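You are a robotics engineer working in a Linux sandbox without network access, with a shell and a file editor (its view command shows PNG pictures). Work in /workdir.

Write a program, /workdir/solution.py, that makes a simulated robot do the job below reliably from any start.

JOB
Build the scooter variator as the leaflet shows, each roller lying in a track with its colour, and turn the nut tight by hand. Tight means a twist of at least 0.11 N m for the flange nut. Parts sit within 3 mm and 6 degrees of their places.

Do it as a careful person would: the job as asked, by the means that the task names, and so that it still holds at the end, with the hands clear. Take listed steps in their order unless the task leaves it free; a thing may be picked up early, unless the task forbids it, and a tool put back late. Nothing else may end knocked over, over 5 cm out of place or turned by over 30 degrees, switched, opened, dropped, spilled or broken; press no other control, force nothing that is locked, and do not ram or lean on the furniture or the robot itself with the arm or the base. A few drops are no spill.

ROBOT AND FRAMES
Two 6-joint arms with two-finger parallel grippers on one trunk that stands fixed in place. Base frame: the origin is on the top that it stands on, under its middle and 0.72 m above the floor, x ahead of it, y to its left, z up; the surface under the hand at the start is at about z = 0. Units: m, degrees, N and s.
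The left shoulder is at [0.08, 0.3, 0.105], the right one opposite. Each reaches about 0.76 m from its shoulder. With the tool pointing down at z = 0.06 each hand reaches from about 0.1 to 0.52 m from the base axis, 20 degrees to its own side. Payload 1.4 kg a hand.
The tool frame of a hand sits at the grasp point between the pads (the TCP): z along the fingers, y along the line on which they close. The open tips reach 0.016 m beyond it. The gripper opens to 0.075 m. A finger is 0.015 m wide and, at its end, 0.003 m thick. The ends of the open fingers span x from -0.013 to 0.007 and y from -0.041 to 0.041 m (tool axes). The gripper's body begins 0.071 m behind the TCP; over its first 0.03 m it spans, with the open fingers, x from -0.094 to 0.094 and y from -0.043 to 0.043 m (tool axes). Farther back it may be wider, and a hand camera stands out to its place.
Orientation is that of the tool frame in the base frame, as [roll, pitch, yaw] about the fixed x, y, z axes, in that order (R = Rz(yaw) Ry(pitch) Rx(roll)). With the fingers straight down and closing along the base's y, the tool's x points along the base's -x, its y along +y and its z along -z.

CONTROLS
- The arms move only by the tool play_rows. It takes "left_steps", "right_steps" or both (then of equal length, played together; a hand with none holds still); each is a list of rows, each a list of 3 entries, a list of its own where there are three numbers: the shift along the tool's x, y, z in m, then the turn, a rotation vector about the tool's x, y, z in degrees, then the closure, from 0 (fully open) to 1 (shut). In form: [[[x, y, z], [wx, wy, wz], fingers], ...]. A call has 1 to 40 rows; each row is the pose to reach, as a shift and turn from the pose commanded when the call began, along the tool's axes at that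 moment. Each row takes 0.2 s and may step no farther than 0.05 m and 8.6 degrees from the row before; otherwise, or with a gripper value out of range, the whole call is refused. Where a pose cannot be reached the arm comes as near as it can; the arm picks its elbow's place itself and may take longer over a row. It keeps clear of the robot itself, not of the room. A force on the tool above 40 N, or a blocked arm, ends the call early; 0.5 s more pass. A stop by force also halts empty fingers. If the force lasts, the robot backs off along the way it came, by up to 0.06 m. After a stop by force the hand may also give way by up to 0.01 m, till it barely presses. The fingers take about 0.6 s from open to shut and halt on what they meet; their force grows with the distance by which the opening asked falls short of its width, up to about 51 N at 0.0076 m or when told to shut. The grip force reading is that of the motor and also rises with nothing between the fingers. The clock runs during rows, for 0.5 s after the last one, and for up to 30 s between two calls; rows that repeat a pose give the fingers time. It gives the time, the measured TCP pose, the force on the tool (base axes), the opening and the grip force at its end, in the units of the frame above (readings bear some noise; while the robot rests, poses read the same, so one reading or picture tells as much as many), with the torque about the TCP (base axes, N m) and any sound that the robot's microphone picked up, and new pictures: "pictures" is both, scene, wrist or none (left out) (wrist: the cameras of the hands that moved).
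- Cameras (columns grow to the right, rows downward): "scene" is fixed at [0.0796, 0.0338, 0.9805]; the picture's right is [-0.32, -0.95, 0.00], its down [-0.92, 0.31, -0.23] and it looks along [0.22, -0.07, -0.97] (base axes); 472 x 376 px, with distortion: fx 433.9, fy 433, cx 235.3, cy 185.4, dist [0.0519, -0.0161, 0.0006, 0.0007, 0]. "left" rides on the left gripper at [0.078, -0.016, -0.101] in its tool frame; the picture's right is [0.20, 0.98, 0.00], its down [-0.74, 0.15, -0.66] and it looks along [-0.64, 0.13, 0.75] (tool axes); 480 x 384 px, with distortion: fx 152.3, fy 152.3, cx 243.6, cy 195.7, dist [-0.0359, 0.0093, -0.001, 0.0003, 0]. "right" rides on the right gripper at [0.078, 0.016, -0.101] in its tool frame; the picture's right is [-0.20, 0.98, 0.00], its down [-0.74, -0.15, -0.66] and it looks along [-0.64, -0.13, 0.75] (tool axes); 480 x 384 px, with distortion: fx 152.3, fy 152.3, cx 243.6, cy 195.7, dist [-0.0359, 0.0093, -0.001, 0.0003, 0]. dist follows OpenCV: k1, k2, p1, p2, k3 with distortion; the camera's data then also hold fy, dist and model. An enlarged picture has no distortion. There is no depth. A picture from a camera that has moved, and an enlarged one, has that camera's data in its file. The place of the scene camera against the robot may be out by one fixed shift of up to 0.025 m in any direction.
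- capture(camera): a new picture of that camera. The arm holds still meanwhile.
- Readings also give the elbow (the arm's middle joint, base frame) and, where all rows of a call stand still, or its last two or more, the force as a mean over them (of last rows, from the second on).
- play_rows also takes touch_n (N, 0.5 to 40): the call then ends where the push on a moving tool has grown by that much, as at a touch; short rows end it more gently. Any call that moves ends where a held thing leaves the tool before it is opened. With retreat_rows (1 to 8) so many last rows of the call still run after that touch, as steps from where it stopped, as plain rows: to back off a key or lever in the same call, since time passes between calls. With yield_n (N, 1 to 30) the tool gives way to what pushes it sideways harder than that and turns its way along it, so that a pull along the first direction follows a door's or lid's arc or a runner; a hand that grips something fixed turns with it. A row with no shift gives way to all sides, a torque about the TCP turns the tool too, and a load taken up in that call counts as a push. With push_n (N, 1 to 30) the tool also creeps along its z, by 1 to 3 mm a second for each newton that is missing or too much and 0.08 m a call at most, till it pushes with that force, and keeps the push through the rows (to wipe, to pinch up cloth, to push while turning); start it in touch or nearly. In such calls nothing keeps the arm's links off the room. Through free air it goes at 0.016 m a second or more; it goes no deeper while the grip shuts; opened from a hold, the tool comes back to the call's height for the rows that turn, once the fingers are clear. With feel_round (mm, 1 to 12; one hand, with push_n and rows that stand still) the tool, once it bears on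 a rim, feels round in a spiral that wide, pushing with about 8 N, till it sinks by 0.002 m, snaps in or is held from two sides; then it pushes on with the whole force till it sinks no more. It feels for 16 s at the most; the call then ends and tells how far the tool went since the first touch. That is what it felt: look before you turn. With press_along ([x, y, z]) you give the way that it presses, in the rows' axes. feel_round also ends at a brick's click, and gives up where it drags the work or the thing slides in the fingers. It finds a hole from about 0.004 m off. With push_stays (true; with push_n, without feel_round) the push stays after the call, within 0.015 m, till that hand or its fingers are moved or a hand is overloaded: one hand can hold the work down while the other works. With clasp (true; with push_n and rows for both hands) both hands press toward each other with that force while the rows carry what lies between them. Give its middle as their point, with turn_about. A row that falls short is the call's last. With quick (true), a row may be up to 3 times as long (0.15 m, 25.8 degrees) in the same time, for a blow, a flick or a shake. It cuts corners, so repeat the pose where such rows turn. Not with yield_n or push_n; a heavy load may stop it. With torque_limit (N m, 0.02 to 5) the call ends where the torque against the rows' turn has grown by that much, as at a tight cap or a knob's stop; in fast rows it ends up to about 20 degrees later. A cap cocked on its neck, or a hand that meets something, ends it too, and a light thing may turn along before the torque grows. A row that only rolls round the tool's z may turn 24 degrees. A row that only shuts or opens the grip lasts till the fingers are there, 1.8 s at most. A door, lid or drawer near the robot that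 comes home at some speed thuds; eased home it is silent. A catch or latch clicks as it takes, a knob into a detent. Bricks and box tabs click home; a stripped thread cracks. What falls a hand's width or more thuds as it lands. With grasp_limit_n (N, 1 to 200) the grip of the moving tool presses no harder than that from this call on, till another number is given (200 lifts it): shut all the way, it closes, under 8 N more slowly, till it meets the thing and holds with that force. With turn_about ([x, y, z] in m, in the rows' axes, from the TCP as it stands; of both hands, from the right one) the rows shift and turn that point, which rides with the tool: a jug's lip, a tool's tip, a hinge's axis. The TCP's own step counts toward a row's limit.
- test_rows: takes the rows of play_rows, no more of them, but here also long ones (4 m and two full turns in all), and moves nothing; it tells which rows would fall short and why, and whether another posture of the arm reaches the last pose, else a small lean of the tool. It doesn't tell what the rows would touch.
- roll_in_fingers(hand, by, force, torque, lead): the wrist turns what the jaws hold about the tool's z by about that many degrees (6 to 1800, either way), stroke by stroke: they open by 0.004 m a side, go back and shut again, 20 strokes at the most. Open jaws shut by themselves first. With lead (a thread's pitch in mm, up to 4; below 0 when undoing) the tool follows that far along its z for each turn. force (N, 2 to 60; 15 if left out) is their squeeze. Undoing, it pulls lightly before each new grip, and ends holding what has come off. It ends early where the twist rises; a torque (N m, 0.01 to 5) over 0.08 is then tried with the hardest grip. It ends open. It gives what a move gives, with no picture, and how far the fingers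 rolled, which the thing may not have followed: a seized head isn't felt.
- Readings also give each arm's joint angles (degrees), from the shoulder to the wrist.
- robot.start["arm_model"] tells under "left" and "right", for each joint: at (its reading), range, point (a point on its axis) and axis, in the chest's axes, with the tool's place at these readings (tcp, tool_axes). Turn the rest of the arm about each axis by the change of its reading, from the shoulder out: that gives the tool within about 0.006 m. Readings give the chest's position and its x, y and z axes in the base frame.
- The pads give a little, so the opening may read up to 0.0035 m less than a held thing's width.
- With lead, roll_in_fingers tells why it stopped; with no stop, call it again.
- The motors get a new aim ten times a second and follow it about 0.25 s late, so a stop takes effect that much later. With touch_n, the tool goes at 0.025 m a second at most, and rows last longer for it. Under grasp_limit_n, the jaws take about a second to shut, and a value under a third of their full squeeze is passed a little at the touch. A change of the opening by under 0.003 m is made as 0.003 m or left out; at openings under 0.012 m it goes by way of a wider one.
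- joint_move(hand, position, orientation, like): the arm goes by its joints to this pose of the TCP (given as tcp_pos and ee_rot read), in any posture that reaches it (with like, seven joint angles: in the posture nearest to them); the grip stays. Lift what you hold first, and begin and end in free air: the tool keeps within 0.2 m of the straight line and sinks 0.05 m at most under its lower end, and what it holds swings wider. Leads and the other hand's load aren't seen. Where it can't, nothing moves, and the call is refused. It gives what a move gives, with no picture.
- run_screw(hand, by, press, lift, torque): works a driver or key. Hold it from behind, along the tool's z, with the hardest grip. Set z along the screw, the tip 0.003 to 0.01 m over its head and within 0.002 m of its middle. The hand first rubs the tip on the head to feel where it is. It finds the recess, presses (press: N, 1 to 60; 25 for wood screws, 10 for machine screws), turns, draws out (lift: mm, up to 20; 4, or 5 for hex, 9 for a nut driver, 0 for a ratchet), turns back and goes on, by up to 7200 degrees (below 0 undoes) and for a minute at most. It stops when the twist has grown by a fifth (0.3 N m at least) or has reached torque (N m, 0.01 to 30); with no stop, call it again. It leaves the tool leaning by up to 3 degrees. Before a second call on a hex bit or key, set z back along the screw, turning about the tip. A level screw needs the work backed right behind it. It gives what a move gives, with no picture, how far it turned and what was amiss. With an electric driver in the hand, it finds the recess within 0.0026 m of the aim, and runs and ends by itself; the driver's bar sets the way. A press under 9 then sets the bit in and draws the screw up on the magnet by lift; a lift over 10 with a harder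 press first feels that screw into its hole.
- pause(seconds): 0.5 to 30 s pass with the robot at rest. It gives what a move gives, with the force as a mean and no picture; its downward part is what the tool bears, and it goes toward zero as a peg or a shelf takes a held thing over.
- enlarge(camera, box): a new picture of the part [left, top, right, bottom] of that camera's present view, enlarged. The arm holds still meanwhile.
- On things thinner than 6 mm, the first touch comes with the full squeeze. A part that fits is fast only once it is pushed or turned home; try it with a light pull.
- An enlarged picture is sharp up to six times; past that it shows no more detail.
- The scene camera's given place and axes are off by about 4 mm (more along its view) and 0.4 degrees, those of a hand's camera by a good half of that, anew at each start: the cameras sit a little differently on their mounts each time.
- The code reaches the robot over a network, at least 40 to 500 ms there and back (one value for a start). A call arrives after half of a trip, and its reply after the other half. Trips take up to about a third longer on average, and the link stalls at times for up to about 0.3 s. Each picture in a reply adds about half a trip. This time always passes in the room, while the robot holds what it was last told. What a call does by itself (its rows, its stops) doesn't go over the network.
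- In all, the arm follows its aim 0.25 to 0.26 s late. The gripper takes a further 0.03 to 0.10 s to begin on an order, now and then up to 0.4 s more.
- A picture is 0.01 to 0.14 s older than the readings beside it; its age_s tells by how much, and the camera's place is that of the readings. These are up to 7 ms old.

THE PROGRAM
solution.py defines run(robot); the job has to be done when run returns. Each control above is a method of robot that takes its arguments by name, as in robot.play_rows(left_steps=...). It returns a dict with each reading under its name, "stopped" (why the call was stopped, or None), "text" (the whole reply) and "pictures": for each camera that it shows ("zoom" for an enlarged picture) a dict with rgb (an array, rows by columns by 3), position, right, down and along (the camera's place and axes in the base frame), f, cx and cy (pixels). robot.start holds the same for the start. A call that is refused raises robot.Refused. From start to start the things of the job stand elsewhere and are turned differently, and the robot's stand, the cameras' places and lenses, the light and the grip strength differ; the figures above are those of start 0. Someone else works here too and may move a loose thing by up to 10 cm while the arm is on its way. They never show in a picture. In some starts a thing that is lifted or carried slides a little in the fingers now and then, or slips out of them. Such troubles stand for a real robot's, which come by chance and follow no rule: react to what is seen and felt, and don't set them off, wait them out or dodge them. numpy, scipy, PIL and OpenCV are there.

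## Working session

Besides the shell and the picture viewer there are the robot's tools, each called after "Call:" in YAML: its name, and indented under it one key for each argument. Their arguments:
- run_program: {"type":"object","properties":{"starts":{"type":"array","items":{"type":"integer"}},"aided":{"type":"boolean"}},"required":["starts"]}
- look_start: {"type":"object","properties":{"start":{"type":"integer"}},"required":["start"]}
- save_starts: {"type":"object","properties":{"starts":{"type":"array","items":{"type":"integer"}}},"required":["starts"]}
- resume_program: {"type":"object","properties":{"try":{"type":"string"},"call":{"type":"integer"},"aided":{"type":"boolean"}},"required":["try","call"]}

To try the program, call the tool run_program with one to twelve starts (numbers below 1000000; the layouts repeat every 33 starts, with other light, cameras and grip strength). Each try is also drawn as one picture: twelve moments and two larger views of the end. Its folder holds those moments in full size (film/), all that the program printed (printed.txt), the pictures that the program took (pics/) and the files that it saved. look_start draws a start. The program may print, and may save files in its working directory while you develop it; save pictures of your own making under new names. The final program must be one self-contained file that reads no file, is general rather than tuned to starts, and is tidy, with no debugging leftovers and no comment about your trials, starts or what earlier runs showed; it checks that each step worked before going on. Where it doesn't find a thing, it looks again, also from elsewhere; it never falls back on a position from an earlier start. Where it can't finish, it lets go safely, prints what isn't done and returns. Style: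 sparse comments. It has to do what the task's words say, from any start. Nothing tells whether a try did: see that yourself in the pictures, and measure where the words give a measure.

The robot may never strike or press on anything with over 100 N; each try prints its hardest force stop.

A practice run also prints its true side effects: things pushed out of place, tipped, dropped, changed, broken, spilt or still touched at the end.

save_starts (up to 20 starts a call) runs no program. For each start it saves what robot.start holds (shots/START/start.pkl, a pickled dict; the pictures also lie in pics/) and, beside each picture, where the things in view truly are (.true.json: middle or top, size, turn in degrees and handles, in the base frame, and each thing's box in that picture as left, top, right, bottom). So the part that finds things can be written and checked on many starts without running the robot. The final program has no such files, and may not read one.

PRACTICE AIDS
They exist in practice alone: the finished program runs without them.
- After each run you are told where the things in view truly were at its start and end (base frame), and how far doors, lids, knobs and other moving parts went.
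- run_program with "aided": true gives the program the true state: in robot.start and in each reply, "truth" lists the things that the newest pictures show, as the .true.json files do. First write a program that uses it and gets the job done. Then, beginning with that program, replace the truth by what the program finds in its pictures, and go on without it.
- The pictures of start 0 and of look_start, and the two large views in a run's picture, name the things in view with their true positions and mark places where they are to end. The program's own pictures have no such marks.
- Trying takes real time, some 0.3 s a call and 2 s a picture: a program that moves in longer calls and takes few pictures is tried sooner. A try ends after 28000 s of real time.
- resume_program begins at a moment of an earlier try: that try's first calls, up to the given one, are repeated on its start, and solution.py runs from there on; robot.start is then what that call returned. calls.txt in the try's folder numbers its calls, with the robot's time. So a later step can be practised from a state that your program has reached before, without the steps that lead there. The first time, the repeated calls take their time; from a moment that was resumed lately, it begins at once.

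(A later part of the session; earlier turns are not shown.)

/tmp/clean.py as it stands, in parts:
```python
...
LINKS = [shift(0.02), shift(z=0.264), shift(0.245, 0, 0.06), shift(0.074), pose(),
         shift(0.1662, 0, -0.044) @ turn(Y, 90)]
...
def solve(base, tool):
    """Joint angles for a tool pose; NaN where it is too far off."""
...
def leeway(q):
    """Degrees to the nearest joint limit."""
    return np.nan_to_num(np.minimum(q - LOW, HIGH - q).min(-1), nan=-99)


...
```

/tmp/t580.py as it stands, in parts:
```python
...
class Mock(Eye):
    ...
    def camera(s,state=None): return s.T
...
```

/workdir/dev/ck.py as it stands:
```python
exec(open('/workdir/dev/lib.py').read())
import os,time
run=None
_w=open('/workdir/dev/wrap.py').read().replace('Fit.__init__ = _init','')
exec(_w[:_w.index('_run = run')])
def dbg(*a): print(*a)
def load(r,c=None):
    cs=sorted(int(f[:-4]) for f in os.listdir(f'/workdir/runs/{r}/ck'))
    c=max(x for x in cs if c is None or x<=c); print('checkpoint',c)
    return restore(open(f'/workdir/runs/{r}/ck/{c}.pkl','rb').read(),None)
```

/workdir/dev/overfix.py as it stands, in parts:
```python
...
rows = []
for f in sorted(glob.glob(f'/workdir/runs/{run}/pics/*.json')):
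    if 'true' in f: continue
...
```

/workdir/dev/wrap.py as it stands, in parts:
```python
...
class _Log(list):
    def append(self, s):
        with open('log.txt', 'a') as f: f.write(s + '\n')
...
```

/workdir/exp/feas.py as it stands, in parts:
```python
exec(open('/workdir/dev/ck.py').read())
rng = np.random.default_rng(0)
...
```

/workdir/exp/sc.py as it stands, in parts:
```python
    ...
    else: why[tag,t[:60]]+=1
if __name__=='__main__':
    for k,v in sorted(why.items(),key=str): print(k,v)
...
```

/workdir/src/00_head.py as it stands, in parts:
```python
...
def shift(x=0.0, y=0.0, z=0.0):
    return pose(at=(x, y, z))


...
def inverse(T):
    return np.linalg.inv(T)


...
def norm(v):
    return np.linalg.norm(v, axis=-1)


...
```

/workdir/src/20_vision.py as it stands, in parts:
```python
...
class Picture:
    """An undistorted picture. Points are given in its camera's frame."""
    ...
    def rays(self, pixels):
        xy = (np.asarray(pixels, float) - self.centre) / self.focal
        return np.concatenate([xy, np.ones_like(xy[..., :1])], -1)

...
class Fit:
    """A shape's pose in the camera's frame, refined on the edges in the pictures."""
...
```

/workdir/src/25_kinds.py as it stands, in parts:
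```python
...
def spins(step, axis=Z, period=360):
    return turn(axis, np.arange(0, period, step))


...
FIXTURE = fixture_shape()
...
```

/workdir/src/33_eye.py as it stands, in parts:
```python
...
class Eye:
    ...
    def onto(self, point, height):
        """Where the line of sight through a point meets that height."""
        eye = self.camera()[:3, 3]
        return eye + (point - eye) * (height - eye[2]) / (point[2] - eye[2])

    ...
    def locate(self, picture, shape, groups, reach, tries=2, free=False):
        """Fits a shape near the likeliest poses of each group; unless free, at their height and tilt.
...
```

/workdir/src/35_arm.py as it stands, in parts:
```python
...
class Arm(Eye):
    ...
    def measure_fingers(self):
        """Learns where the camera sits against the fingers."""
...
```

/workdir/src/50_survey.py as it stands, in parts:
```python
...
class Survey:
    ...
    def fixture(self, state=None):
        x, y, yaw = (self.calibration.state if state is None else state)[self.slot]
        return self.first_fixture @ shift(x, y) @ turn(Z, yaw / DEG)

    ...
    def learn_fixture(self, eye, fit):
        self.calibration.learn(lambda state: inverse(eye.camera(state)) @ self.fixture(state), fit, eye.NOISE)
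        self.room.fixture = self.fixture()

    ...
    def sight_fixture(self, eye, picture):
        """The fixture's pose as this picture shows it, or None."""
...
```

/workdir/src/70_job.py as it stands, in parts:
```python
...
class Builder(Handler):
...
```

```bash
cd /workdir && cat > dev/replay.py <<'E'
"""Replays the calibration pictures of a try offline: python dev/replay.py RUN..."""
exec(open('/workdir/dev/ck.py').read())
from PIL import Image
def dbg(*a): pass
def data(f):
    d=json.load(open(f)); d['rgb']=np.array(Image.open(f[:-5]+'.png').convert('RGB')); return d
class Fake:
    class Refused(Exception): pass
SH=[]
_F0=Fit.__init__
def _F1(self,*a,**k): _F0(self,*a,**k); SH.append(self)
Fit.__init__=_F1
def replay(run,extra=()):
    R=Fake(); R.start=pickle.load(open(f'/workdir/shots/{run.split("start")[1]}/start.pkl','rb'))
    B=Builder(R)
    fs=sorted([f for f in glob.glob(f'/workdir/runs/{run}/pics/*.json') if 'true' not in f and '/000_' not in f],key=lambda f:int(os.path.basename(f).split('_')[0]))
    kinds=[f.split('_')[-1][:-5] for f in fs]
    def put(arm,f):
        p=Picture(data(f),arm.gains); arm.q=solve(arm.base,p.stated@inverse(arm.mount)); return p
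    def whose(f):
        st=Picture(data(f)).stated
        return min(B.arms,key=lambda a:abs((inverse(a.base)@st@inverse(a.mount)@inverse(LINKS[5]))[1,3]) if 0 else np.nan_to_num(-leeway(solve(a.base,st@inverse(a.mount))),nan=99))
    assert kinds[4]=='scene'
    for arm,ff in zip(B.arms,(fs[:2],fs[2:4])):
        it=iter(ff); arm.grip=lambda o,arm=arm:setattr(arm,'opening',o); arm.zoom=lambda *a,arm=arm,it=it:put(arm,next(it)); arm.measure_fingers()
    L=max(i for i,k in enumerate(kinds[:45]) if k=='left' and kinds[i+1:i+8]==['zoom']*7 and kinds[i+8]=='right')
    cap=max(i for i in range(L-1) if kinds[i]!='zoom'); eye=B.arms[kinds[cap]=='right']
    p=put(eye,fs[L-2]); cam=eye.camera(); spot=eye.onto(cam[:3,3]+cam[:3,:3]@p.rays(p.size/2),.025)
    for _ in range(2): fit=eye.locate(p,FIXTURE,[shift(*spot[:2])@spins(5)],.04,tries=6); spot=fit.place[:3,3]
    B.first_fixture=fit.place; B.room.fixture=fit.place
    if LEARN: B.learn_fixture(eye,fit)
    out=[f'{run} spot {eye.name[0]}{fit.share*100:.0f}']
    def see(arm,f):
        p=put(arm,f); before=arm.camera(); exp=inverse(before)@B.fixture(); T=B.sight_fixture(arm,p); fit=max(SH[-NF[0]:],key=lambda f:f.share) if NF[0]>1 else SH[-1]
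        return f'{fit.share*100:.0f}/{norm((fit.pose-exp)[:3,3])*1e3:.0f}'
    for arm,idx in (B.arms[0],[L-1,*range(L+1,L+7)]),(B.arms[1],[L+7,*range(L+9,L+15)]):
        out.append('|'); out+=[see(arm,fs[i]) for i in idx]
    for side,n in extra:
        out+=['|',see(B.arms[side],glob.glob(f'/workdir/runs/{run}/pics/{n:03d}_*.json')[0])]
    print(*out,B.fixture()[:2,3].round(3),flush=True)
    return B
LEARN=True; NF=[1]
if __name__=='__main__':
    for run in sys.argv[1:]:
        try: replay(run,[(1,136)] if '599' in run else [])
        except Exception as e: print(run,repr(e))
E
sleep 5; ls shots/599 && python dev/replay.py 073_start599 072_start588 072_start590 072_start591 073_start601 072_start613 073_start597
```

```text
pics
start.pkl
073_start599 spot r79 | 42/12 40/12 43/21 32/20 28/10 44/13 36/18 | 77/6 73/5 69/2 71/1 67/2 73/1 79/0 | 17/8 [0.29 0.1 ]
072_start588 spot r62 | 78/10 78/4 75/6 61/0 76/1 60/2 73/1 | 51/5 78/11 78/9 70/0 78/6 75/8 80/4 [0.3  0.09]
072_start590 spot r72 | 84/12 69/2 82/5 75/1 78/1 77/1 77/0 | 68/4 72/8 66/2 60/2 72/2 71/1 68/2 [0.24 0.15]
072_start591 spot r84 | 46/16 60/20 80/2 36/15 80/8 88/3 83/1 | 84/3 74/3 79/1 74/3 78/1 79/2 77/1 [0.25 0.04]
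073_start601 spot r82 | 82/14 72/4 81/4 76/2 73/1 76/1 61/3 | 82/1 71/3 68/2 71/3 72/2 68/1 69/1 [ 0.3  -0.01]
072_start613 spot r30 | 17/279 17/659 17/529 17/474 17/596 17/647 17/558 | 17/529 17/735 17/583 17/748 17/590 17/576 17/632 [ 0.68 -0.27]
073_start597 spot r84 | 80/27 67/6 77/4 68/1 70/1 71/2 75/1 | 86/1 84/4 77/2 82/3 84/1 81/1 87/1 [ 0.3  -0.01]
```

```bash
cd /workdir && cmp solution.py old/solution_clean_072.py && echo same && wc -l solution.py && ls src && cat src/50_survey*
```

```text
same
2030 solution.py
00_head.py
10_shape.py
12_solid.py
15_models.py
20_vision.py
25_kinds.py
30_kinematics.py
33_eye.py
35_arm.py
40_room.py
50_survey.py
60_handle.py
70_job.py


# ---------------------------------------------------------------- finding things

CELL = 0.002
CHART_HEIGHT = 0.008
GRID = np.insert(np.mgrid[-0.16:0.8:CELL, -0.86:0.8:CELL].transpose(1, 2, 0), 2, CHART_HEIGHT, -1)


def tint(rgb):
    logs = np.log(rgb + 6)
    return np.stack([logs[..., 0] - logs[..., 1], logs[..., 2] - logs[..., 1]], -1)


def redness(rgb):
    return np.clip((tint(rgb)[..., 0] - 0.55) / 0.3, 0, 1)


def greenness(rgb):
    return np.clip((-tint(rgb).max(-1) - 0.22) / 0.2, 0, 1)


def brassiness(rgb):
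    return np.clip((-tint(rgb)[..., 1] - 0.25) / 0.2, 0, 1) * (1 - greenness(rgb)) * (1 - redness(rgb))


def shows_colour(picture, kind, T):
    """Whether a roller at T has its colour; any other part passes."""
    rgb = picture.colours(apply(T, 0.85 * kind.shape.points))
    return kind not in ROLLERS or (redness if kind is RED else greenness)(rgb).mean() > 0.25


def blurred(image, sigma):
    return cv2.GaussianBlur(image.astype(np.float32), (0, 0), sigma / CELL)


class Chart:
    """A picture laid flat on the table, with how unlike the table each cell is.

    It adds to the tally of the tints that its camera has seen; the commonest is the table's."""

    def __init__(self, picture, camera, tally):
        self.eye = camera[:3, 3]
        seen, steep = apply(inverse(camera), GRID), unit(self.eye - GRID)[..., 2] > 0.3
        self.valid = picture.inside(picture.project(seen)) & (seen[..., 2] > 0.03) & steep
        self.rgb = picture.colours(seen)
        tints, level = tint(self.rgb), np.log(self.rgb.mean(-1) + 6)
        middle = self.valid & (GRID[..., 0] > 0) & (GRID[..., 0] < 0.5) & (np.abs(GRID[..., 1]) < 0.6)
        coloured = tints[middle & (norm(tints) > 0.15)]
        tally += cv2.blur(np.histogram2d(*coloured.T, tally.shape, [(-1.5, 1.5)] * 2)[0], (3, 3))
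        usual = (np.array(np.unravel_index(tally.argmax(), tally.shape)) + 0.5) * 3 / tally.shape - 1.5
        odd = np.clip((norm(tints - usual) / max(norm(usual), 0.3) - 0.35) / 0.35, 0, 1)
        table = self.valid * (1 - odd)
        darker = blurred(level * table, 0.02) / (blurred(table, 0.02) + 1e-6) - level
        self.odd = np.maximum(odd, np.clip((darker - 0.25) / 0.3, 0, 1))

    def spots(self, image, size, least):
        """Places where a blob of about that radius stands out, the clearest first."""
        near, far = (blurred(image * self.valid, k * size) / (blurred(self.valid, k * size) + 1e-6) for k in (0.6, 1.6))
        response = (near - far) * self.valid
        peaks = (response > least) & (response >= cv2.dilate(response, np.ones((2 * int(size / CELL) + 1,) * 2)))
        return GRID[peaks][np.argsort(-response[peaks])]

    def table_around(self, spot, radius):
        """The share of a circle round the spot that shows bare table."""
        return 1 - np.nan_to_num(self.at(self.odd, spot + polygon(radius, 16, 0)), nan=0.5).mean()

    def at(self, image, points):
        """Values where the camera sees these points; NaN where it doesn't."""
        points = self.eye + (points - self.eye) * (CHART_HEIGHT - self.eye[2]) / (points[..., 2:] - self.eye[2])
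        cells = np.round((points - GRID[0, 0]) / CELL).astype(int)
        i, j = (cells[..., k].clip(0, GRID.shape[k] - 1) for k in (0, 1))
        return np.where(self.valid[i, j], image[i, j], np.nan)


class Survey:
    """Finds the fixture, the leaflet and the loose parts, and keeps the calibration up to date."""

    def __init__(self, robot):
        self.calibration = Calibration()
        self.arms = [Arm(robot, side, self.calibration) for side in ("left", "right")]
        self.scene = SceneCamera(robot, self.calibration)
        self.slot = self.calibration.enrol(np.array([0.05, 0.05, 0.3]))
        self.room, self.first_fixture, self.charts, self.wide = Room(self.arms), None, [], []
        self.dots, self.bare, self.absent = np.zeros(len(TRACKS)), np.zeros(GRID.shape[:2], bool), []
        self.active, self.goal, self.scene_placed = self.arms[0], pose(), False

    def fixture(self, state=None):
        x, y, yaw = (self.calibration.state if state is None else state)[self.slot]
        return self.first_fixture @ shift(x, y) @ turn(Z, yaw / DEG)

    def hidden(self, eye, points):
        """Which points lie behind something that is known, but for loose parts."""
        start = eye.camera()[:3, 3]
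        rays = points[:, None] + np.linspace(0, 1, 150)[:, None] ** 2 * (start - points[:, None])
        solids = self.room.robot(eye) + self.room.things(loose=False)
        return np.min([s.distance(rays).min(1) for s in solids], 0) < 0.002

    def learn_fixture(self, eye, fit):
        self.calibration.learn(lambda state: inverse(eye.camera(state)) @ self.fixture(state), fit, eye.NOISE)
        self.room.fixture = self.fixture()

    def built_blockers(self, seen, but=None):
        return [(part.kind.shape, seen @ part.pose, 0.7 * MM) for part in self.room.built if part.kind is not but]

    def spot_fixture(self, eye):
        """The fit of the fixture, wherever it stands in this camera's view, or None."""
        chart = Chart(eye.capture(), eye.camera(), eye.tints)
        spots = chart.spots(chart.odd, 0.07, 0.2)
        spots = np.array([eye.onto(spot, 0.025) for spot in spots if 0.1 < spot[0] < 0.6]).reshape(-1, 3)
        for spot in spots[~self.hidden(eye, spots)][:4]:
            picture = eye.zoom(spot, 0.13)
            for least in 0.3, 0.6:
                fit = eye.locate(picture, FIXTURE, [shift(*spot[:2]) @ spins(5)], 0.04, tries=6)
                dbg('spotted', eye.name, *([fit.share, fit.count, fit.place[:2, 3], heading(fit.place[:3, 0])] if fit else []))
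                if not (fit and fit.share > least and fit.count > 500 * least):
                    break
                spot = fit.place[:3, 3]
            else:
                return fit
        return None

    def find_fixture(self):
        """Two views have to agree, as the fixture looks much alike when it is turned."""
        self.overview()
        self.room.fixture, places = None, []
        for eye in (eye for eyes in ([self.scene], self.lookouts()) for eye in eyes):
            if fit := self.spot_fixture(eye):
                steps = [between(fit.place, place) for place in places]
                if any(norm(step[:3]) < 0.08 and norm(step[3:]) < 14 * DEG for step in steps):
                    self.first_fixture = fit.place
                    return self.learn_fixture(eye, fit)
                places.append(fit.place)
        raise Trouble("the fixture was not found")

    def find_leaflet(self):
        """Sets the leaflet's lower edge and sides where paper meets table in all charts."""
        def rim(inset):
            up = turn(Y, LEAFLET_LEAN)[:3, 2]
            front = [y * Y + inset * (up if inset > 0 else X) for y in np.linspace(-0.2, 0.2, 14)]
            sides = [side * (0.21 - inset) * Y + s * up for side in (-1, 1) for s in np.linspace(0.01, 0.2, 7)]
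            return np.array(front + sides)

        def scores(places, inset):
            T = pose(at=places * [1, 1, 0]) @ turn(Z, places[:, 2])
            paper, table = apply(T, rim(inset)), apply(T, rim(-inset))
            return sum(np.nansum(chart.at(chart.odd, paper) - chart.at(chart.odd, table), 1) for chart in self.charts)

        best = np.array([0.52, 0, 0])
        coarse, fine = [(0.18, 0.012), (0.6, 0.012), (30, 3)], [(0.016, 0.002), (0.03, 0.003), (4, 1)]
        for inset, spans in (0.014, coarse), (0.005, fine):
            places = best + np.stack(np.meshgrid(*[np.arange(-a, a + b / 2, b) for a, b in spans]), -1).reshape(-1, 3)
            total = scores(places, inset)
            best = places[total > total.max() - 0.5]
            best = best[norm((best - best[0]) * [1, 1, 0]) < 0.03].mean(0)
        if total.max() > 10:
            self.room.leaflet = shift(*best[:2]) @ turn(Z, best[2])

    def missing(self):
        known = [part.kind for part in self.room.loose + self.room.built]
        return [kind for kind, count in STOCK.items() if known.count(kind) < count]

    @staticmethod
    def lying_at(eye, spot, kind, levels, tipped=True):
        """A part's poses in each of its lies, on tops of these heights, on the line of sight through a spot."""
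        return [shift(*eye.onto(spot, level + apply(lie[0], kind.middle)[2])[:2], level) @ lie
                for level in levels for lie in kind.lies[:None if tipped else 1]]

    def identify(self, eye, picture, spot, kinds, levels, tipped=True):
        """The part that shows best at a spot, or None."""
        best = 0, None
        for kind in kinds:
            lies = self.lying_at(eye, spot, kind, levels, tipped)
            fit = eye.locate(picture, kind.shape, lies, 0.008 + kind.radius / 2)
            if fit and fit.share > 0.5: dbg('ident', eye.name, kind.name, '%.2f' % fit.share, 'contrast %.2f' % picture.contrast(kind.shape, fit.pose), 'tilt', kind.tilt(fit.place).round(), apply(fit.place, kind.middle) * 1e3)
            if fit and fit.merit > best[0]:
                strict = 0.1 * (kind.tilt(fit.place) > 45)
                contrast = picture.contrast(kind.shape, fit.pose) + max(0, fit.share - 0.8)
                if fit.share > 0.56 + strict and contrast > (0.6 if kind is SLEEVE else 0.74) + strict:
                    best = fit.merit, Part(kind, fit.place)
        return best[1]

    def book(self, part):
        """Notes a part that was missing, unless a closer look has found none there."""
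        rivals = self.room.loose + [other for other in self.absent if other.kind is part.kind]
        if part.kind in self.missing() and all(norm(part.middle() - other.middle()) > 0.011 for other in rivals):
            self.room.loose.append(part)
            if part.kind in ROLLERS and abs(part.heights().min() - GROOVE) < 1 * MM:
                self.room.strips.append(Solid(part.pose, -19, -6.5, half=(22, 30)))

    def forget(self, part):
        """Strikes a part and what lies close to it off the books, to be looked for anew."""
        self.absent.append(part)
        self.room.loose = [other for other in self.room.loose if norm(other.middle() - part.middle()) > 0.08]
        self.room.strips = [strip for strip in self.room.strips if strip.distance(part.middle()) > 0.06]

    def find_parts(self, eye, chart, tipped):
        for image, size, kinds in [(redness(chart.rgb), 0.01, [RED]), (greenness(chart.rgb), 0.01, [GREEN]),
                                   (brassiness(chart.rgb), 0.045, [PLATE]),
                                   (chart.odd, 0.01, [SLEEVE, PIECE, SPACER, NUT])]:
            spots, misses = chart.spots(image, size, 0.255), 0
            distances = np.min([norm((spots - arm.base[:3, 3])[:, :2]) for arm in self.arms], 0)
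            spots = spots[(distances < 0.58) & (spots[:, 0] > -0.04)]
            for spot in spots[~self.hidden(eye, spots)]:
                wanted = [kind for kind in kinds if kind in self.missing()]
                if not wanted or misses >= 6:
                    break
                known = [s for part in self.room.loose for s in part.solids()] + self.room.strips * (len(kinds) > 1)
                ray = np.array([eye.onto(spot, z) for z in np.arange(0.002, 0.04, 0.004)])
                if any(s.distance(ray).min() < 0.004 for s in known) or chart.table_around(spot, size + 0.035) < 0.3:
                    continue
                clear = chart.table_around(spot, 1.8 * size) > 0.4
                level = GROOVE if kinds[0] in ROLLERS and not clear else 0
                picture = eye.zoom(spot, kinds[0].radius + 0.022)
                part = self.identify(eye, picture, spot, wanted, [level], tipped and (clear or level))
                misses += part is None
                if part:
                    self.book(part)

    def travel(self, arm, q):
        for other in self.arms:
            if other is not arm:
                self.park(other)
        self.active, self.goal = arm, arm.linkage().tool(q)
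        arm.follow(self.room.route(arm, q))

    def reached(self, arm, q):
        """Travels if it can, and tells whether it did."""
        with suppress(Setback):
            self.travel(arm, q)
            return True
        return False

    def park(self, arm):
        if np.abs(arm.aim - arm.rest).max() > 1:
            arm.follow(self.room.route(arm, arm.rest))
            arm.anchor()

    def overview(self):
        for arm in self.arms:
            self.park(arm)
        return self.scene

    def lookouts(self):
        """Brings the hand cameras to one place after another from which they overlook the table."""
        for swings in (-45, 0, -85, 55), (-20, -65, 25):
            for arm in self.arms[::-1]:
                for swing in swings:
                    if self.reached(arm, np.r_[swing * arm.outward, LOOKOUT, 0, 0]):
                        yield arm

    def sight_fixture(self, eye, picture):
        """The fixture's pose as this picture shows it, or None."""
        T, covariance = self.calibration.expect(lambda state: inverse(eye.camera(state)) @ self.fixture(state))
        carry = adjoint(inverse(T))
        covariance = 4 * (covariance + carry @ eye.NOISE @ carry.T)
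        blockers, reach = eye.blockers(), 1.5 * np.sqrt(np.trace(covariance[:3, :3]))
        for _, start, _ in search(picture, FIXTURE, [T], reach, blockers + self.built_blockers(T)):
            fit = Fit([picture], FIXTURE, start, T, covariance, blockers + self.built_blockers(start), reach=7)
            if fit.share > 0.5 and fit.count > 40:
                self.learn_fixture(eye, fit)
                if not self.room.built:
                    rgb = picture.colours(apply(fit.pose @ turn(Z, TRACKS), [[44 * MM, 0, 51 * MM]])[:, 0])
                    self.dots += redness(rgb) - greenness(rgb)
                return eye.camera() @ fit.pose
        return None

    def viewpoints(self, arm, target, distances, down):
        """Postures on the near side from which the camera has the target that far down its picture."""
        linkage = arm.linkage()
        turns = spins(20)[:, None, None] @ DOWN @ turn(Y, [-30, -15, 0, 15])[:, None] @ turn(X, [-20, 0, 20])
        sight = apply(linkage.mount, unit(np.array([0, down, 1])) * np.array(distances)[:, None])
        q = linkage.joints((shift(*target) @ turns.reshape(-1, 1, 4, 4) @ pose(at=-sight)).reshape(-1, 4, 4))
        q = q[leeway(q) > 6]
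        tools = linkage.tool(q)
        q = q[(tools[:, 0, 3] < target[0] + 0.02) & (tools[:, 2, 3] > 0.09)]
        return q[self.room.gaps(arm, q, OPEN, parked=True).min(0) > 0.035] if len(q) else q

    def calibrate(self, arm):
        """Looks at the fixture from postures that differ as much as they can."""
        middle = apply(self.fixture(), 0.03 * Z)
        swing = np.clip(heading(middle - arm.base[:3, 3]), -85, 85)
        taken = [np.r_[swing, LOOKOUT, 0, 0]]
        for _ in range(7):
            if self.reached(arm, taken[-1]):
                self.sight_fixture(arm, arm.zoom(middle, 0.13 if len(taken) == 1 else 0.1))
                if len(taken) == 1:
                    self.wide.append((arm.capture(), arm, arm.q))
            q = self.viewpoints(arm, middle, [0.17, 0.22, 0.3, 0.38], 0.3)
            if not len(q):
                break
            taken.append(q[norm((q[:, None] - taken) * [1, 1, 1, 1, 1, 0.5]).min(1).argmax()])

    def get_bearings(self):
        """Calibrates the arms on the fixture and reads the colours of its tracks; starts anew if they don't add up."""
        state, covariance = self.calibration.state, self.calibration.covariance
        for _ in range(3):
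            self.calibration.state, self.calibration.covariance = state, covariance.copy()
            self.dots, self.wide = np.zeros(len(TRACKS)), []
            self.find_fixture()
            for arm in self.arms:
                self.calibrate(arm)
            dbg('bearings', self.dots, self.fixture()[:2, 3], heading(self.fixture()[:3, 0]))
            if (self.dots > 1.5).sum() == (self.dots < -1.5).sum() == 3:
                return
        raise Trouble("the colours of the tracks can't be told")

    def begin(self):
        for arm in self.arms:
            arm.anchor()
            arm.follow([self.room.raised(arm, arm.q, 0.02), np.r_[arm.q[0], LOOKOUT, 0, 0]])
            for swing in 0, -25, 25, -50:
                arm.follow([np.r_[swing * arm.outward, LOOKOUT, 0, 0]])
                if arm.measure_fingers():
                    break
            else:
                raise Trouble(f"the {arm.name} camera doesn't show its fingers")
        self.get_bearings()
        for picture, arm, q in self.wide:
            self.charts.append(Chart(picture, arm.linkage().tool(q) @ arm.linkage().mount, arm.tints))
        self.find_leaflet()
        self.overview()
        self.scene_placed = self.place_scene() or any(self.place_scene() for _ in self.lookouts())
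        self.look_over(tipped=False)
        self.look_further(tipped=False)

    def place_scene(self):
        """Learns where the scene camera is, unless the fixture is hidden from it."""
        middle, above = apply(self.fixture(), [0.03 * Z, (SHAFT_TOP + 0.005) * Z])
        if self.hidden(self.scene, above[None])[0]:
            return False
        return self.sight_fixture(self.scene, self.scene.zoom(middle, 0.13)) is not None

    def look_over(self, tipped=True):
        if self.scene_placed:
            self.look_round(self.overview(), tipped)

    def look_round(self, eye, tipped=True):
        """Forgets the parts whose places show bare table, and looks for all that are missing."""
        chart = Chart(eye.capture(), eye.camera(), eye.tints)
        bare = chart.valid & (chart.odd < 0.3)
        if eye is self.scene:
            self.bare = np.where(chart.valid, bare, self.bare)
            self.room.loose = [part for part in self.room.loose if chart.table_around(part.middle(), 0.008) < 0.9]
        else:
            self.bare |= bare
        if self.room.leaflet is None:
            self.charts.append(chart)
            self.find_leaflet()
        self.find_parts(eye, chart, tipped)

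    def look_further(self, tipped=True):
        eyes = self.lookouts()
        while self.missing() and (eye := next(eyes, None)):
            self.look_round(eye, tipped)
```

```bash
cd /workdir && cat dev/replay.py && cat src/20_vision.py
```

```text
"""Replays the calibration pictures of a try offline: python dev/replay.py RUN..."""
exec(open('/workdir/dev/ck.py').read())
from PIL import Image
def dbg(*a): pass
def data(f):
    d=json.load(open(f)); d['rgb']=np.array(Image.open(f[:-5]+'.png').convert('RGB')); return d
class Fake:
    class Refused(Exception): pass
SH=[]
_F0=Fit.__init__
def _F1(self,*a,**k): _F0(self,*a,**k); SH.append(self)
Fit.__init__=_F1
def replay(run,extra=()):
    R=Fake(); R.start=pickle.load(open(f'/workdir/shots/{run.split("start")[1]}/start.pkl','rb'))
    B=Builder(R)
    fs=sorted([f for f in glob.glob(f'/workdir/runs/{run}/pics/*.json') if 'true' not in f and '/000_' not in f],key=lambda f:int(os.path.basename(f).split('_')[0]))
    kinds=[f.split('_')[-1][:-5] for f in fs]
    def put(arm,f):
        p=Picture(data(f),arm.gains); arm.q=solve(arm.base,p.stated@inverse(arm.mount)); return p
    def whose(f):
        st=Picture(data(f)).stated
        return min(B.arms,key=lambda a:abs((inverse(a.base)@st@inverse(a.mount)@inverse(LINKS[5]))[1,3]) if 0 else np.nan_to_num(-leeway(solve(a.base,st@inverse(a.mount))),nan=99))
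    assert kinds[4]=='scene'
    for arm,ff in zip(B.arms,(fs[:2],fs[2:4])):
        it=iter(ff); arm.grip=lambda o,arm=arm:setattr(arm,'opening',o); arm.zoom=lambda *a,arm=arm,it=it:put(arm,next(it)); arm.measure_fingers()
    L=max(i for i,k in enumerate(kinds[:45]) if k=='left' and kinds[i+1:i+8]==['zoom']*7 and kinds[i+8]=='right')
    cap=max(i for i in range(L-1) if kinds[i]!='zoom'); eye=B.arms[kinds[cap]=='right']
    p=put(eye,fs[L-2]); cam=eye.camera(); spot=eye.onto(cam[:3,3]+cam[:3,:3]@p.rays(p.size/2),.025)
    for _ in range(2): fit=eye.locate(p,FIXTURE,[shift(*spot[:2])@spins(5)],.04,tries=6); spot=fit.place[:3,3]
    B.first_fixture=fit.place; B.room.fixture=fit.place
    if LEARN: B.learn_fixture(eye,fit)
    out=[f'{run} spot {eye.name[0]}{fit.share*100:.0f}']
    def see(arm,f):
        p=put(arm,f); before=arm.camera(); exp=inverse(before)@B.fixture(); T=B.sight_fixture(arm,p); fit=max(SH[-NF[0]:],key=lambda f:f.share) if NF[0]>1 else SH[-1]
        return f'{fit.share*100:.0f}/{norm((fit.pose-exp)[:3,3])*1e3:.0f}'
    for arm,idx in (B.arms[0],[L-1,*range(L+1,L+7)]),(B.arms[1],[L+7,*range(L+9,L+15)]):
        out.append('|'); out+=[see(arm,fs[i]) for i in idx]
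    for side,n in extra:
        out+=['|',see(B.arms[side],glob.glob(f'/workdir/runs/{run}/pics/{n:03d}_*.json')[0])]
    print(*out,B.fixture()[:2,3].round(3),flush=True)
    return B
LEARN=True; NF=[1]
if __name__=='__main__':
    for run in sys.argv[1:]:
        try: replay(run,[(1,136)] if '599' in run else [])
        except Exception as e: print(run,repr(e))
# ---------------------------------------------------------------- pictures

class Picture:
    """An undistorted picture. Points are given in its camera's frame."""

    def __init__(self, data, gains=1.0):
        self.focal = np.array([data["f"], data.get("fy", data["f"])], float)
        self.centre = np.array([data["cx"], data["cy"]], float)
        self.stated = pose(rigid([data["right"], data["down"], data["along"]]), data["position"])
        rgb = np.ascontiguousarray(data["rgb"], np.uint8)
        if data.get("dist") is not None:
            K = np.array([[self.focal[0], 0, self.centre[0]], [0, self.focal[1], self.centre[1]], [0, 0, 1]])
            dist = np.array(data["dist"], float)
            grid = cv2.initUndistortRectifyMap(K, dist, None, K, rgb.shape[1::-1], cv2.CV_32FC1)
            rgb = cv2.remap(rgb, *grid, cv2.INTER_CUBIC, borderMode=cv2.BORDER_REPLICATE)
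        self.size = np.array(rgb.shape[1::-1])
        self.rgb = cv2.GaussianBlur(rgb * np.float32(gains), (0, 0), 0.8)
        self.slopes = [cv2.Sobel(self.rgb, -1, 1 - i, i, scale=1 / 8) for i in (0, 1)]
        self.grain = max(0.25, float(np.percentile(norm(self.slopes[0]), 40)))
        self.channels = {}

    def balance(self):
        """Gains that turn the brightest fifth of the picture, paper and walls, to a warm white."""
        level = self.rgb.mean(-1)
        gains = [1.03, 1, 0.92] / np.median(self.rgb[level >= np.percentile(level, 80)], 0)
        return gains / gains.mean()

    def project(self, points):
        return points[..., :2] / np.maximum(points[..., 2:], 1e-4) * self.focal + self.centre

    def rays(self, pixels):
        xy = (np.asarray(pixels, float) - self.centre) / self.focal
        return np.concatenate([xy, np.ones_like(xy[..., :1])], -1)

    def inside(self, pixels, margin=3):
        return ((pixels > margin) & (pixels < self.size - 1 - margin)).all(-1)

    @staticmethod
    def sample(image, pixels):
        grid = pixels.reshape(len(pixels), -1, 2).astype(np.float32)
        values = cv2.remap(image, grid[..., 0], grid[..., 1], cv2.INTER_LINEAR, borderMode=cv2.BORDER_REPLICATE)
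        return values.reshape(pixels.shape[:-1] + image.shape[2:])

    def colours(self, points):
        return self.sample(self.rgb, self.project(points))

    def channel(self, k):
        """Half-size map of how well edges with the k-th of eight directions show."""
        if k not in self.channels:
            c, s = np.cos(k * np.pi / 8), np.sin(k * np.pi / 8)
            gx, gy = self.slopes
            clear = norm(gx * c + gy * s) - 1.5 * norm(gx * s - gy * c) - 1.5 * self.grain
            clear = np.clip(clear / (5 * self.grain), 0, 1).astype(np.float32)
            self.channels[k] = cv2.GaussianBlur(cv2.dilate(clear, np.ones((3, 3))), (0, 0), 1.5)[::2, ::2]
        return self.channels[k]

    def outline(self, shape, T, blockers=()):
        """The visible edge points of a shape at T, with their normals in the picture."""
        eye = inverse(T)[:3, 3]
        points, tangents = shape.edges(eye)
        seen = apply(T, points)
        pixels = self.project(seen)
        along = self.project(seen + 0.1 * MM * tangents @ T[:3, :3].T) - pixels
        keep = self.inside(pixels) & (seen[:, 2] > 0.02) & (norm(along) * seen[:, 2] > 0.025 * MM * self.focal[0])
        keep[keep] = ~shape.hides(eye, points[keep], -0.2 * MM)
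        for other, U, grow in blockers:
            back = inverse(U)
            keep[keep] = ~other.hides(back[:3, 3], apply(back, seen[keep]), grow)
        return points[keep], unit(along[keep])[:, ::-1] * [1, -1]

    def contrast(self, shape, T):
        """The share of a shape's silhouette along which it differs from what lies around."""
        seen = apply(T, shape.edges(inverse(T)[:3, 3])[0])
        corners = cv2.convexHull(self.project(seen).astype(np.float32))[:, 0]
        corners = np.vstack([corners, corners[:1]])
        run = np.r_[0, norm(np.diff(corners, axis=0)).cumsum()]
        rim = np.stack([np.interp(np.linspace(0, run[-1], 48, endpoint=False), run, c) for c in corners.T], -1)
        out = unit(rim - rim.mean(0)) * max(2, 1.8 * MM * self.focal[0] / seen[:, 2].mean())
        inner, outer = (np.log(self.sample(self.rgb, rim + k * out) + 6) for k in (-1, 1.5))
        return (norm(inner - outer) > 0.2).mean()

    def crossings(self, pixels, normals, reach):
        """Offsets and strengths of the three best edges across each normal."""
        offsets = np.arange(-np.ceil(reach) - 1, np.ceil(reach) + 1.1, 0.5)
        beside = normals[:, None, None, ::-1] * [1, -1] * np.array([-2.0, 0, 2])[:, None]
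        grid = pixels[:, None, None] + offsets[:, None, None] * normals[:, None, None] + beside
        gx, gy = (self.sample(g, grid).mean(2) for g in self.slopes)
        nx, ny = normals[:, 0, None, None], normals[:, 1, None, None]
        across, along = norm(gx * nx + gy * ny), norm(gx * ny - gy * nx)
        a, b, c = across[:, :-2], across[:, 1:-1], across[:, 2:]
        peak = (b > a) & (b >= c) & (b > 2.2 * self.grain) & (b > 1.8 * along[:, 1:-1])
        where = offsets[1:-1] + 0.25 * (a - c) / np.minimum(a - 2 * b + c, -1e-6) * peak
        strength = np.where(peak, b / self.grain, 0)
        best = np.argsort(-strength, 1)[:, :3]
        return np.take_along_axis(where, best, 1), np.take_along_axis(strength, best, 1)

    def match(self, shape, T, blockers, reach):
        """Rows of a least-squares fit: slopes by the pose, offsets of the nearest edges, weights."""
        points, normals = self.outline(shape, T, blockers)
        if not len(points):
            return np.zeros((0, 6)), np.zeros(0), np.zeros(0)
        seen = apply(T, points)
        where, strength = self.crossings(self.project(seen), normals, reach)
        worth = np.minimum(1, strength / 10) * np.minimum(1, 3 * strength / (strength[:, :1] + 1e-9))
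        worth *= np.clip(1 - (where / (reach + 0.5)) ** 2, 0, 1) ** 2
        pick = np.arange(len(points)), worth.argmax(1)
        n = normals * self.focal / seen[:, 2:]
        slope = np.c_[n, -(n * seen[:, :2]).sum(1) / seen[:, 2]] @ T[:3, :3]
        return np.c_[slope, np.cross(points, slope)], where[pick], worth[pick]


class View:
    """A picture in which poses are given in the frame of a thing that it shows, so that several can be used at once."""

    def __init__(self, picture, seen, blockers):
        self.picture, self.seen, self.blockers = picture, seen, blockers
        self.edges = np.array([picture.channel(k) for k in range(8)])

    def match(self, shape, T, blockers, reach):
        blockers = self.blockers + [(other, self.seen @ U, grow) for other, U, grow in blockers]
        return self.picture.match(shape, self.seen @ T, blockers, reach)

    def support(self, shape, T, steps):
        """How well a shape's edges show at T, shifted by each of the steps."""
        points, normals = (rows[::3] for rows in self.picture.outline(shape, self.seen @ T))
        bins = np.round(heading(normals) / 22.5).astype(int) % 8
        pixels = self.picture.project(apply(self.seen, apply(T, points) + steps[:, None]))
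        u, v = np.moveaxis(np.round(pixels.clip(0, self.picture.size - 2) / 2).astype(int), -1, 0)
        return self.edges[bins, v, u].sum(1) / max(len(bins), 10)


class Fit:
    """A shape's pose in the camera's frame, refined on the edges in the pictures."""

    def __init__(self, pictures, shape, start, prior, covariance, blockers=(), reach=6):
        known, T = np.linalg.inv(covariance), start
        for r in [reach] * 3 + [max(2.5, reach / 2)] * 3 + [2.5] * 2 + [1.5] * 2:
            rows = [p.match(shape, T, blockers, r) for p in pictures]
            J, offset, weight = (np.concatenate(c) for c in zip(*rows))
            # Errors along an edge go together, so many points count for little more than few.
            scaled = weight * min(1, 40 / (weight.sum() + 1e-9)) / 0.35 ** 2
            self.information = J.T @ (J * scaled[:, None])
            pull = J.T @ (scaled * offset) + known @ between(T, prior)
            T = T @ motion(np.linalg.solve(self.information + known, pull))
        self.pose, self.covariance = T, np.linalg.inv(self.information + known)
        self.count = int(((weight > 0.1) & (np.abs(offset) < 1)).sum())
        self.share = self.count / max(len(offset), 12)
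        self.merit = self.count - 0.45 * max(len(offset), 12)

    def weight(self, noise):
        """What the fit tells, given errors of that covariance which more edges would not reduce."""
        return self.information @ np.linalg.inv(np.eye(6) + noise @ self.information)

    def fused(self, prior, covariance, radius):
        """The likeliest pose of a thing of that radius; its apparent size says little about how far off it is."""
        sight = np.r_[inverse(self.pose)[:3, 3] * 0.1 * MM / radius, 0, 0, 0]
        weight = self.weight(spread(0.15, 0.2 * MM / radius / DEG) + np.outer(sight, sight))
        return prior @ motion(np.linalg.solve(weight + np.linalg.inv(covariance), weight @ between(prior, self.pose)))


def search(picture, shape, poses, reach, blockers=()):
    """Slides each pose across the picture by up to reach; gives (score, slid pose, pose), the best first."""
    results, channels = [], {}
    for T in poses:
        points, normals = picture.outline(shape, T, blockers)
        if len(points) < 12:
            continue
        some = np.linspace(0, len(points) - 1, min(len(points), 160)).astype(int)
        seen, normals = apply(T, points[some]), normals[some]
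        depth = np.median(seen[:, 2])
        n = int(min(reach / depth * picture.focal[0], 300) / 2) + 1
        bins = np.round(np.arctan2(normals[:, 1], normals[:, 0]) / np.pi * 8).astype(int) % 8
        total = np.zeros((2 * n + 1, 2 * n + 1), np.float32)
        for (u, v), k in zip(np.round(picture.project(seen) / 2).astype(int), bins):
            if (k, n) not in channels:
                channels[k, n] = np.pad(picture.channel(k), n)
            total += channels[k, n][v:v + 2 * n + 1, u:u + 2 * n + 1]
        v, u = np.unravel_index(total.argmax(), total.shape)
        slide = 2 * np.array([u - n, v - n]) / picture.focal * depth
        results.append((total[v, u] / max(len(seen), 30), shift(*slide) @ T, T))
    return sorted(results, key=lambda r: -r[0])
```

```bash
cd /workdir && cat src/33_eye.py src/35_arm.py; ls -d */ | head -50
```

```text
# ---------------------------------------------------------------- cameras

class Eye:
    """A camera whose true pose the calibration learns."""
    NOISE = spread(0.35, 0.1)

    def __init__(self, robot, name, calibration):
        self.robot, self.name, self.calibration = robot, name, calibration
        self.lens = Picture(robot.start["pictures"][name])
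        self.gains, self.tints = self.lens.balance(), np.zeros((60, 60))

    def blockers(self):
        return []

    def capture(self):
        return Picture(self.robot.capture(camera=self.name)["pictures"][self.name], self.gains)

    def zoom(self, point, radius):
        seen, size = apply(inverse(self.camera()), point), self.lens.size
        half = size / 2 * np.clip(radius * norm(seen) / seen[2] ** 2 * self.lens.focal[1] / (size[1] / 2), 1 / 6, 1)
        centre = np.clip(self.lens.project(seen), half, size - half)
        box = np.round([centre - half, centre + half]).astype(int).ravel().tolist()
        return Picture(self.robot.enlarge(camera=self.name, box=box)["pictures"]["zoom"], self.gains)

    def onto(self, point, height):
        """Where the line of sight through a point meets that height."""
        eye = self.camera()[:3, 3]
        return eye + (point - eye) * (height - eye[2]) / (point[2] - eye[2])

    def doubt(self, T):
        """How unsure the camera's own pose makes a thing at T."""
        seen, covariance = self.calibration.expect(lambda state: inverse(self.camera(state)) @ T)
        carry = adjoint(inverse(seen))
        return covariance + carry @ self.NOISE @ carry.T

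    def locate(self, picture, shape, groups, reach, tries=2, free=False):
        """Fits a shape near the likeliest poses of each group; unless free, at their height and tilt.

        Gives the best fit, with its place in the base frame."""
        camera, blockers, middle = self.camera(), self.blockers(), shape.points.mean(0)
        slack = spread([10, 10, 6], 12) if free else spread([10, 10, 0.3], [0.3, 0.3, 10])

        def levelled(seen, start):
            T = camera @ seen
            rot = turn(Z, rotvec(T @ inverse(start))[2] / DEG) @ pose(start[:3, :3])
            return shift(*self.onto(apply(T, middle), apply(start, middle)[2]) - apply(rot, middle)) @ rot

        fits, found = [], []
        for poses in groups:
            found += search(picture, shape, inverse(camera) @ poses, reach, blockers)[:tries]
        for _, seen, start in found:
            start = camera @ start
            for _, seen, _ in search(picture, shape, [inverse(camera) @ levelled(seen, start)], reach / 2, blockers):
                T = levelled(seen, start)
                carry, seen = adjoint(pose(T[:3, :3].T)), inverse(camera) @ T
                fit = Fit([picture], shape, seen, seen, self.doubt(T) + carry @ slack @ carry.T, blockers)
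                fit.place = camera @ fit.pose if free else levelled(fit.pose, start)
                fits.append(fit)
        return max(fits, key=lambda fit: fit.merit, default=None)


class SceneCamera(Eye):
    NOISE = spread(1, 0.05)

    def __init__(self, robot, calibration):
        super().__init__(robot, "scene", calibration)
        self.slot = calibration.enrol(np.r_[[12 * MM] * 3, [0.4 * DEG] * 3])

    def camera(self, state=None):
        return self.lens.stated @ motion((self.calibration.state if state is None else state)[self.slot])
# ---------------------------------------------------------------- arms

OPEN = 0.075
LOOKOUT = (-25, 15, 80)


class Arm(Eye):
    """Moves by joint angles, which it turns into rows; q is where the joints read, aim where they are told to be."""

    def __init__(self, robot, side, calibration):
        super().__init__(robot, side, calibration)
        self.outward = 1 if side == "left" else -1
        self.base = shift(*robot.start["chest position"]) @ shift(0.06, 0.3 * self.outward)
        self.rest = np.r_[60 * self.outward, LOOKOUT, 0, 0]
        self.note(robot.start)
        self.mount = inverse(chain(self.base, self.q)[-1]) @ self.lens.stated
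        self.slot = calibration.enrol(Linkage.DOUBT)
        self.aim, self.closure = self.q, 0.0
        self.load, self.width, self.grasped, self.depth_bias = None, 0.0, None, None

    def note(self, reply):
        rot = Rotation.from_euler("xyz", reply[self.name + "_ee_rot"], degrees=True).as_matrix()
        self.q = solve(self.base, pose(rot, reply[self.name + "_tcp_pos"]))
        self.opening, self.twist = reply[self.name + "_gripper_width"], reply[self.name + "_torque"][2]
        self.posture = list(reply[self.name + "_joint angles"])
        return reply

    def linkage(self, state=None):
        return Linkage(self.base, self.mount, (self.calibration.state if state is None else state)[self.slot])

    def tool(self):
        return self.linkage().tool(self.q)

    def camera(self, state=None):
        linkage = self.linkage(state)
        return linkage.tool(self.q) @ linkage.mount

    def blockers(self):
        """The fingers and what they hold."""
        tool = inverse(self.linkage().mount)
        held = [(self.load.kind.shape, tool @ self.load.pose, 1 * MM)] if self.load else []
        return [(finger_shape(self.opening), tool, 1 * MM)] + held

    def anchor(self):
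        """Makes the commanded pose known again."""
        T = chain(self.base, self.aim)[-1]
        angles = Rotation.from_matrix(T[:3, :3]).as_euler("xyz", degrees=True)
        with suppress(self.robot.Refused):
            self.note(self.robot.joint_move(hand=self.name, position=T[:3, 3].tolist(), orientation=angles.tolist(),
                                            like=self.posture))

    def play(self, waypoints, pace=0.035, **options):
        aims = [self.aim]
        for q in np.clip(waypoints, LOW, HIGH):
            tools = chain(self.base, np.linspace(aims[-1], q, 11))[-1]
            steps = np.array([between(a, b) for a, b in zip(tools, tools[1:])])
            rows = int(10 * max(norm(steps[:, :3]).max() / pace, norm(steps[:, 3:]).max() / (7.5 * DEG))) + 1
            aims += list(np.linspace(aims[-1], q, rows + 1)[1:])
        aims = np.array(aims[1:])
        for first in range(0, len(aims), 40):
            here, some = chain(self.base, self.aim)[-1], aims[first:first + 40]
            steps = [between(here, T) for T in chain(self.base, some)[-1]]
            rows = [[s[:3].tolist(), (s[3:] / DEG).tolist(), self.closure] for s in steps]
            reply = self.note(self.robot.play_rows(**{self.name + "_steps": rows}, **options))
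            self.aim, refused = some[-1], "out of reach" in reply["text"]
            if reply["stopped"] or refused:
                self.aim = self.q
                self.anchor()
            if self.load and self.opening < self.width - 5 * MM:
                kind, self.load = self.load.kind, None
                raise Setback(f"the {kind.name} slipped")
            if refused:
                dbg('REFUSED', reply['text'][:200], self.q.round())
                raise Setback(f"the {self.name} arm can't get there")
            if reply["stopped"] and "torque_limit" not in options:
                raise Setback(f"the {self.name} arm was {reply['stopped']}")
        return reply

    def follow(self, waypoints):
        """Passes through the waypoints without cutting their corners."""
        return self.play([q for q in waypoints for _ in range(2)][:-1], pace=0.04 if self.load is None else 0.025)

    def glide(self, *tools):
        """Goes to poses near by in straight lines."""
        linkage = self.linkage()
        path = [linkage.tool(self.aim)]
        for tool in tools:
            step = between(path[-1], tool)
            n = 1 + int(max(norm(step[:3]) / 0.012, norm(step[3:]) / (6 * DEG)))
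            path += [path[-1] @ motion(step * k / n) for k in range(1, n + 1)]
        q = linkage.joints(np.array(path[1:]))
        if leeway(q).min() < -3:
            raise Setback(f"the {self.name} arm can't get there")
        self.play(q)

    def nudge(self, step):
        self.glide(shift(*step) @ self.linkage().tool(self.aim))

    def miss(self, tool, point):
        """How far a point of the tool's frame, and the aim for it, are from where that pose has it."""
        return [apply(tool, point) - apply(self.linkage().tool(q), point) for q in (self.q, self.aim)]

    def settle(self, tool, point, tolerance):
        """Works against the joints' friction until the point is in place."""
        for _ in range(16):
            miss, aimed = self.miss(tool, point)
            if norm(miss[:2]) < tolerance and abs(miss[2]) < 1.5 * MM:
                break
            if norm(miss - aimed) > 0.022:
                raise Setback(f"something holds the {self.name} hand up")
            self.nudge(miss * [0.7, 0.7, 0.5])

    def lower(self, tool, point, step=2.5 * MM, lag=11 * MM):
        """Comes down to a pose, holding its course, or till something bears the tool. Gives how far short it ends."""
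        for _ in range(120):
            miss, aimed = self.miss(tool, point)
            if miss[2] > -0.4 * MM or aimed[2] - miss[2] > lag:
                break
            side = np.clip(0.7 * miss - aimed, -6 * MM, 6 * MM) + aimed
            self.nudge([*side[:2], np.clip(0.7 * miss[2], -step, -0.8 * MM)])
        return -miss[2]

    def press(self, tool, point, lag):
        """Goes down a guide, giving way sideways, till it is there or lags that much. Gives how far short it ends."""
        for _ in range(60):
            miss, aimed = self.miss(tool, point)
            trail = aimed[2] - miss[2]
            if miss[2] > -0.4 * MM or trail > lag:
                break
            down = np.clip(0.7 * miss[2], -5 * MM, -1.5 * MM)
            self.nudge([*(aimed - 0.7 * miss)[:2], down])
        return -miss[2]

    def grip(self, opening, **options):
        self.closure = float(np.clip(1 - opening / OPEN, 0, 1))
        return self.play([self.aim], **options)

    def measure_fingers(self):
        """Learns where the camera sits against the fingers."""
        def model(state):
            return inverse(self.linkage(state).mount)

        for opening in 0.024, OPEN:
            self.grip(opening)
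            picture, shape = self.zoom(apply(self.tool(), -0.006 * Z), 0.022 + opening / 2.6), finger_shape(opening)
            T, covariance = self.calibration.expect(model)
            carry = adjoint(inverse(T))
            noise = spread([0.1, 0.1, 0.3 if opening == OPEN else 2], 0.05)
            start = search(picture, shape, [T], 0.007)[0][1]
            fit = Fit([picture], shape, start, T, covariance + carry @ noise @ carry.T, reach=8)
            if fit.share > 0.5:
                self.calibration.learn(model, fit, noise)
        return fit.share > 0.5
dev/
exp/
old/
pics/
runs/
shots/
src/
start0/
view/
```

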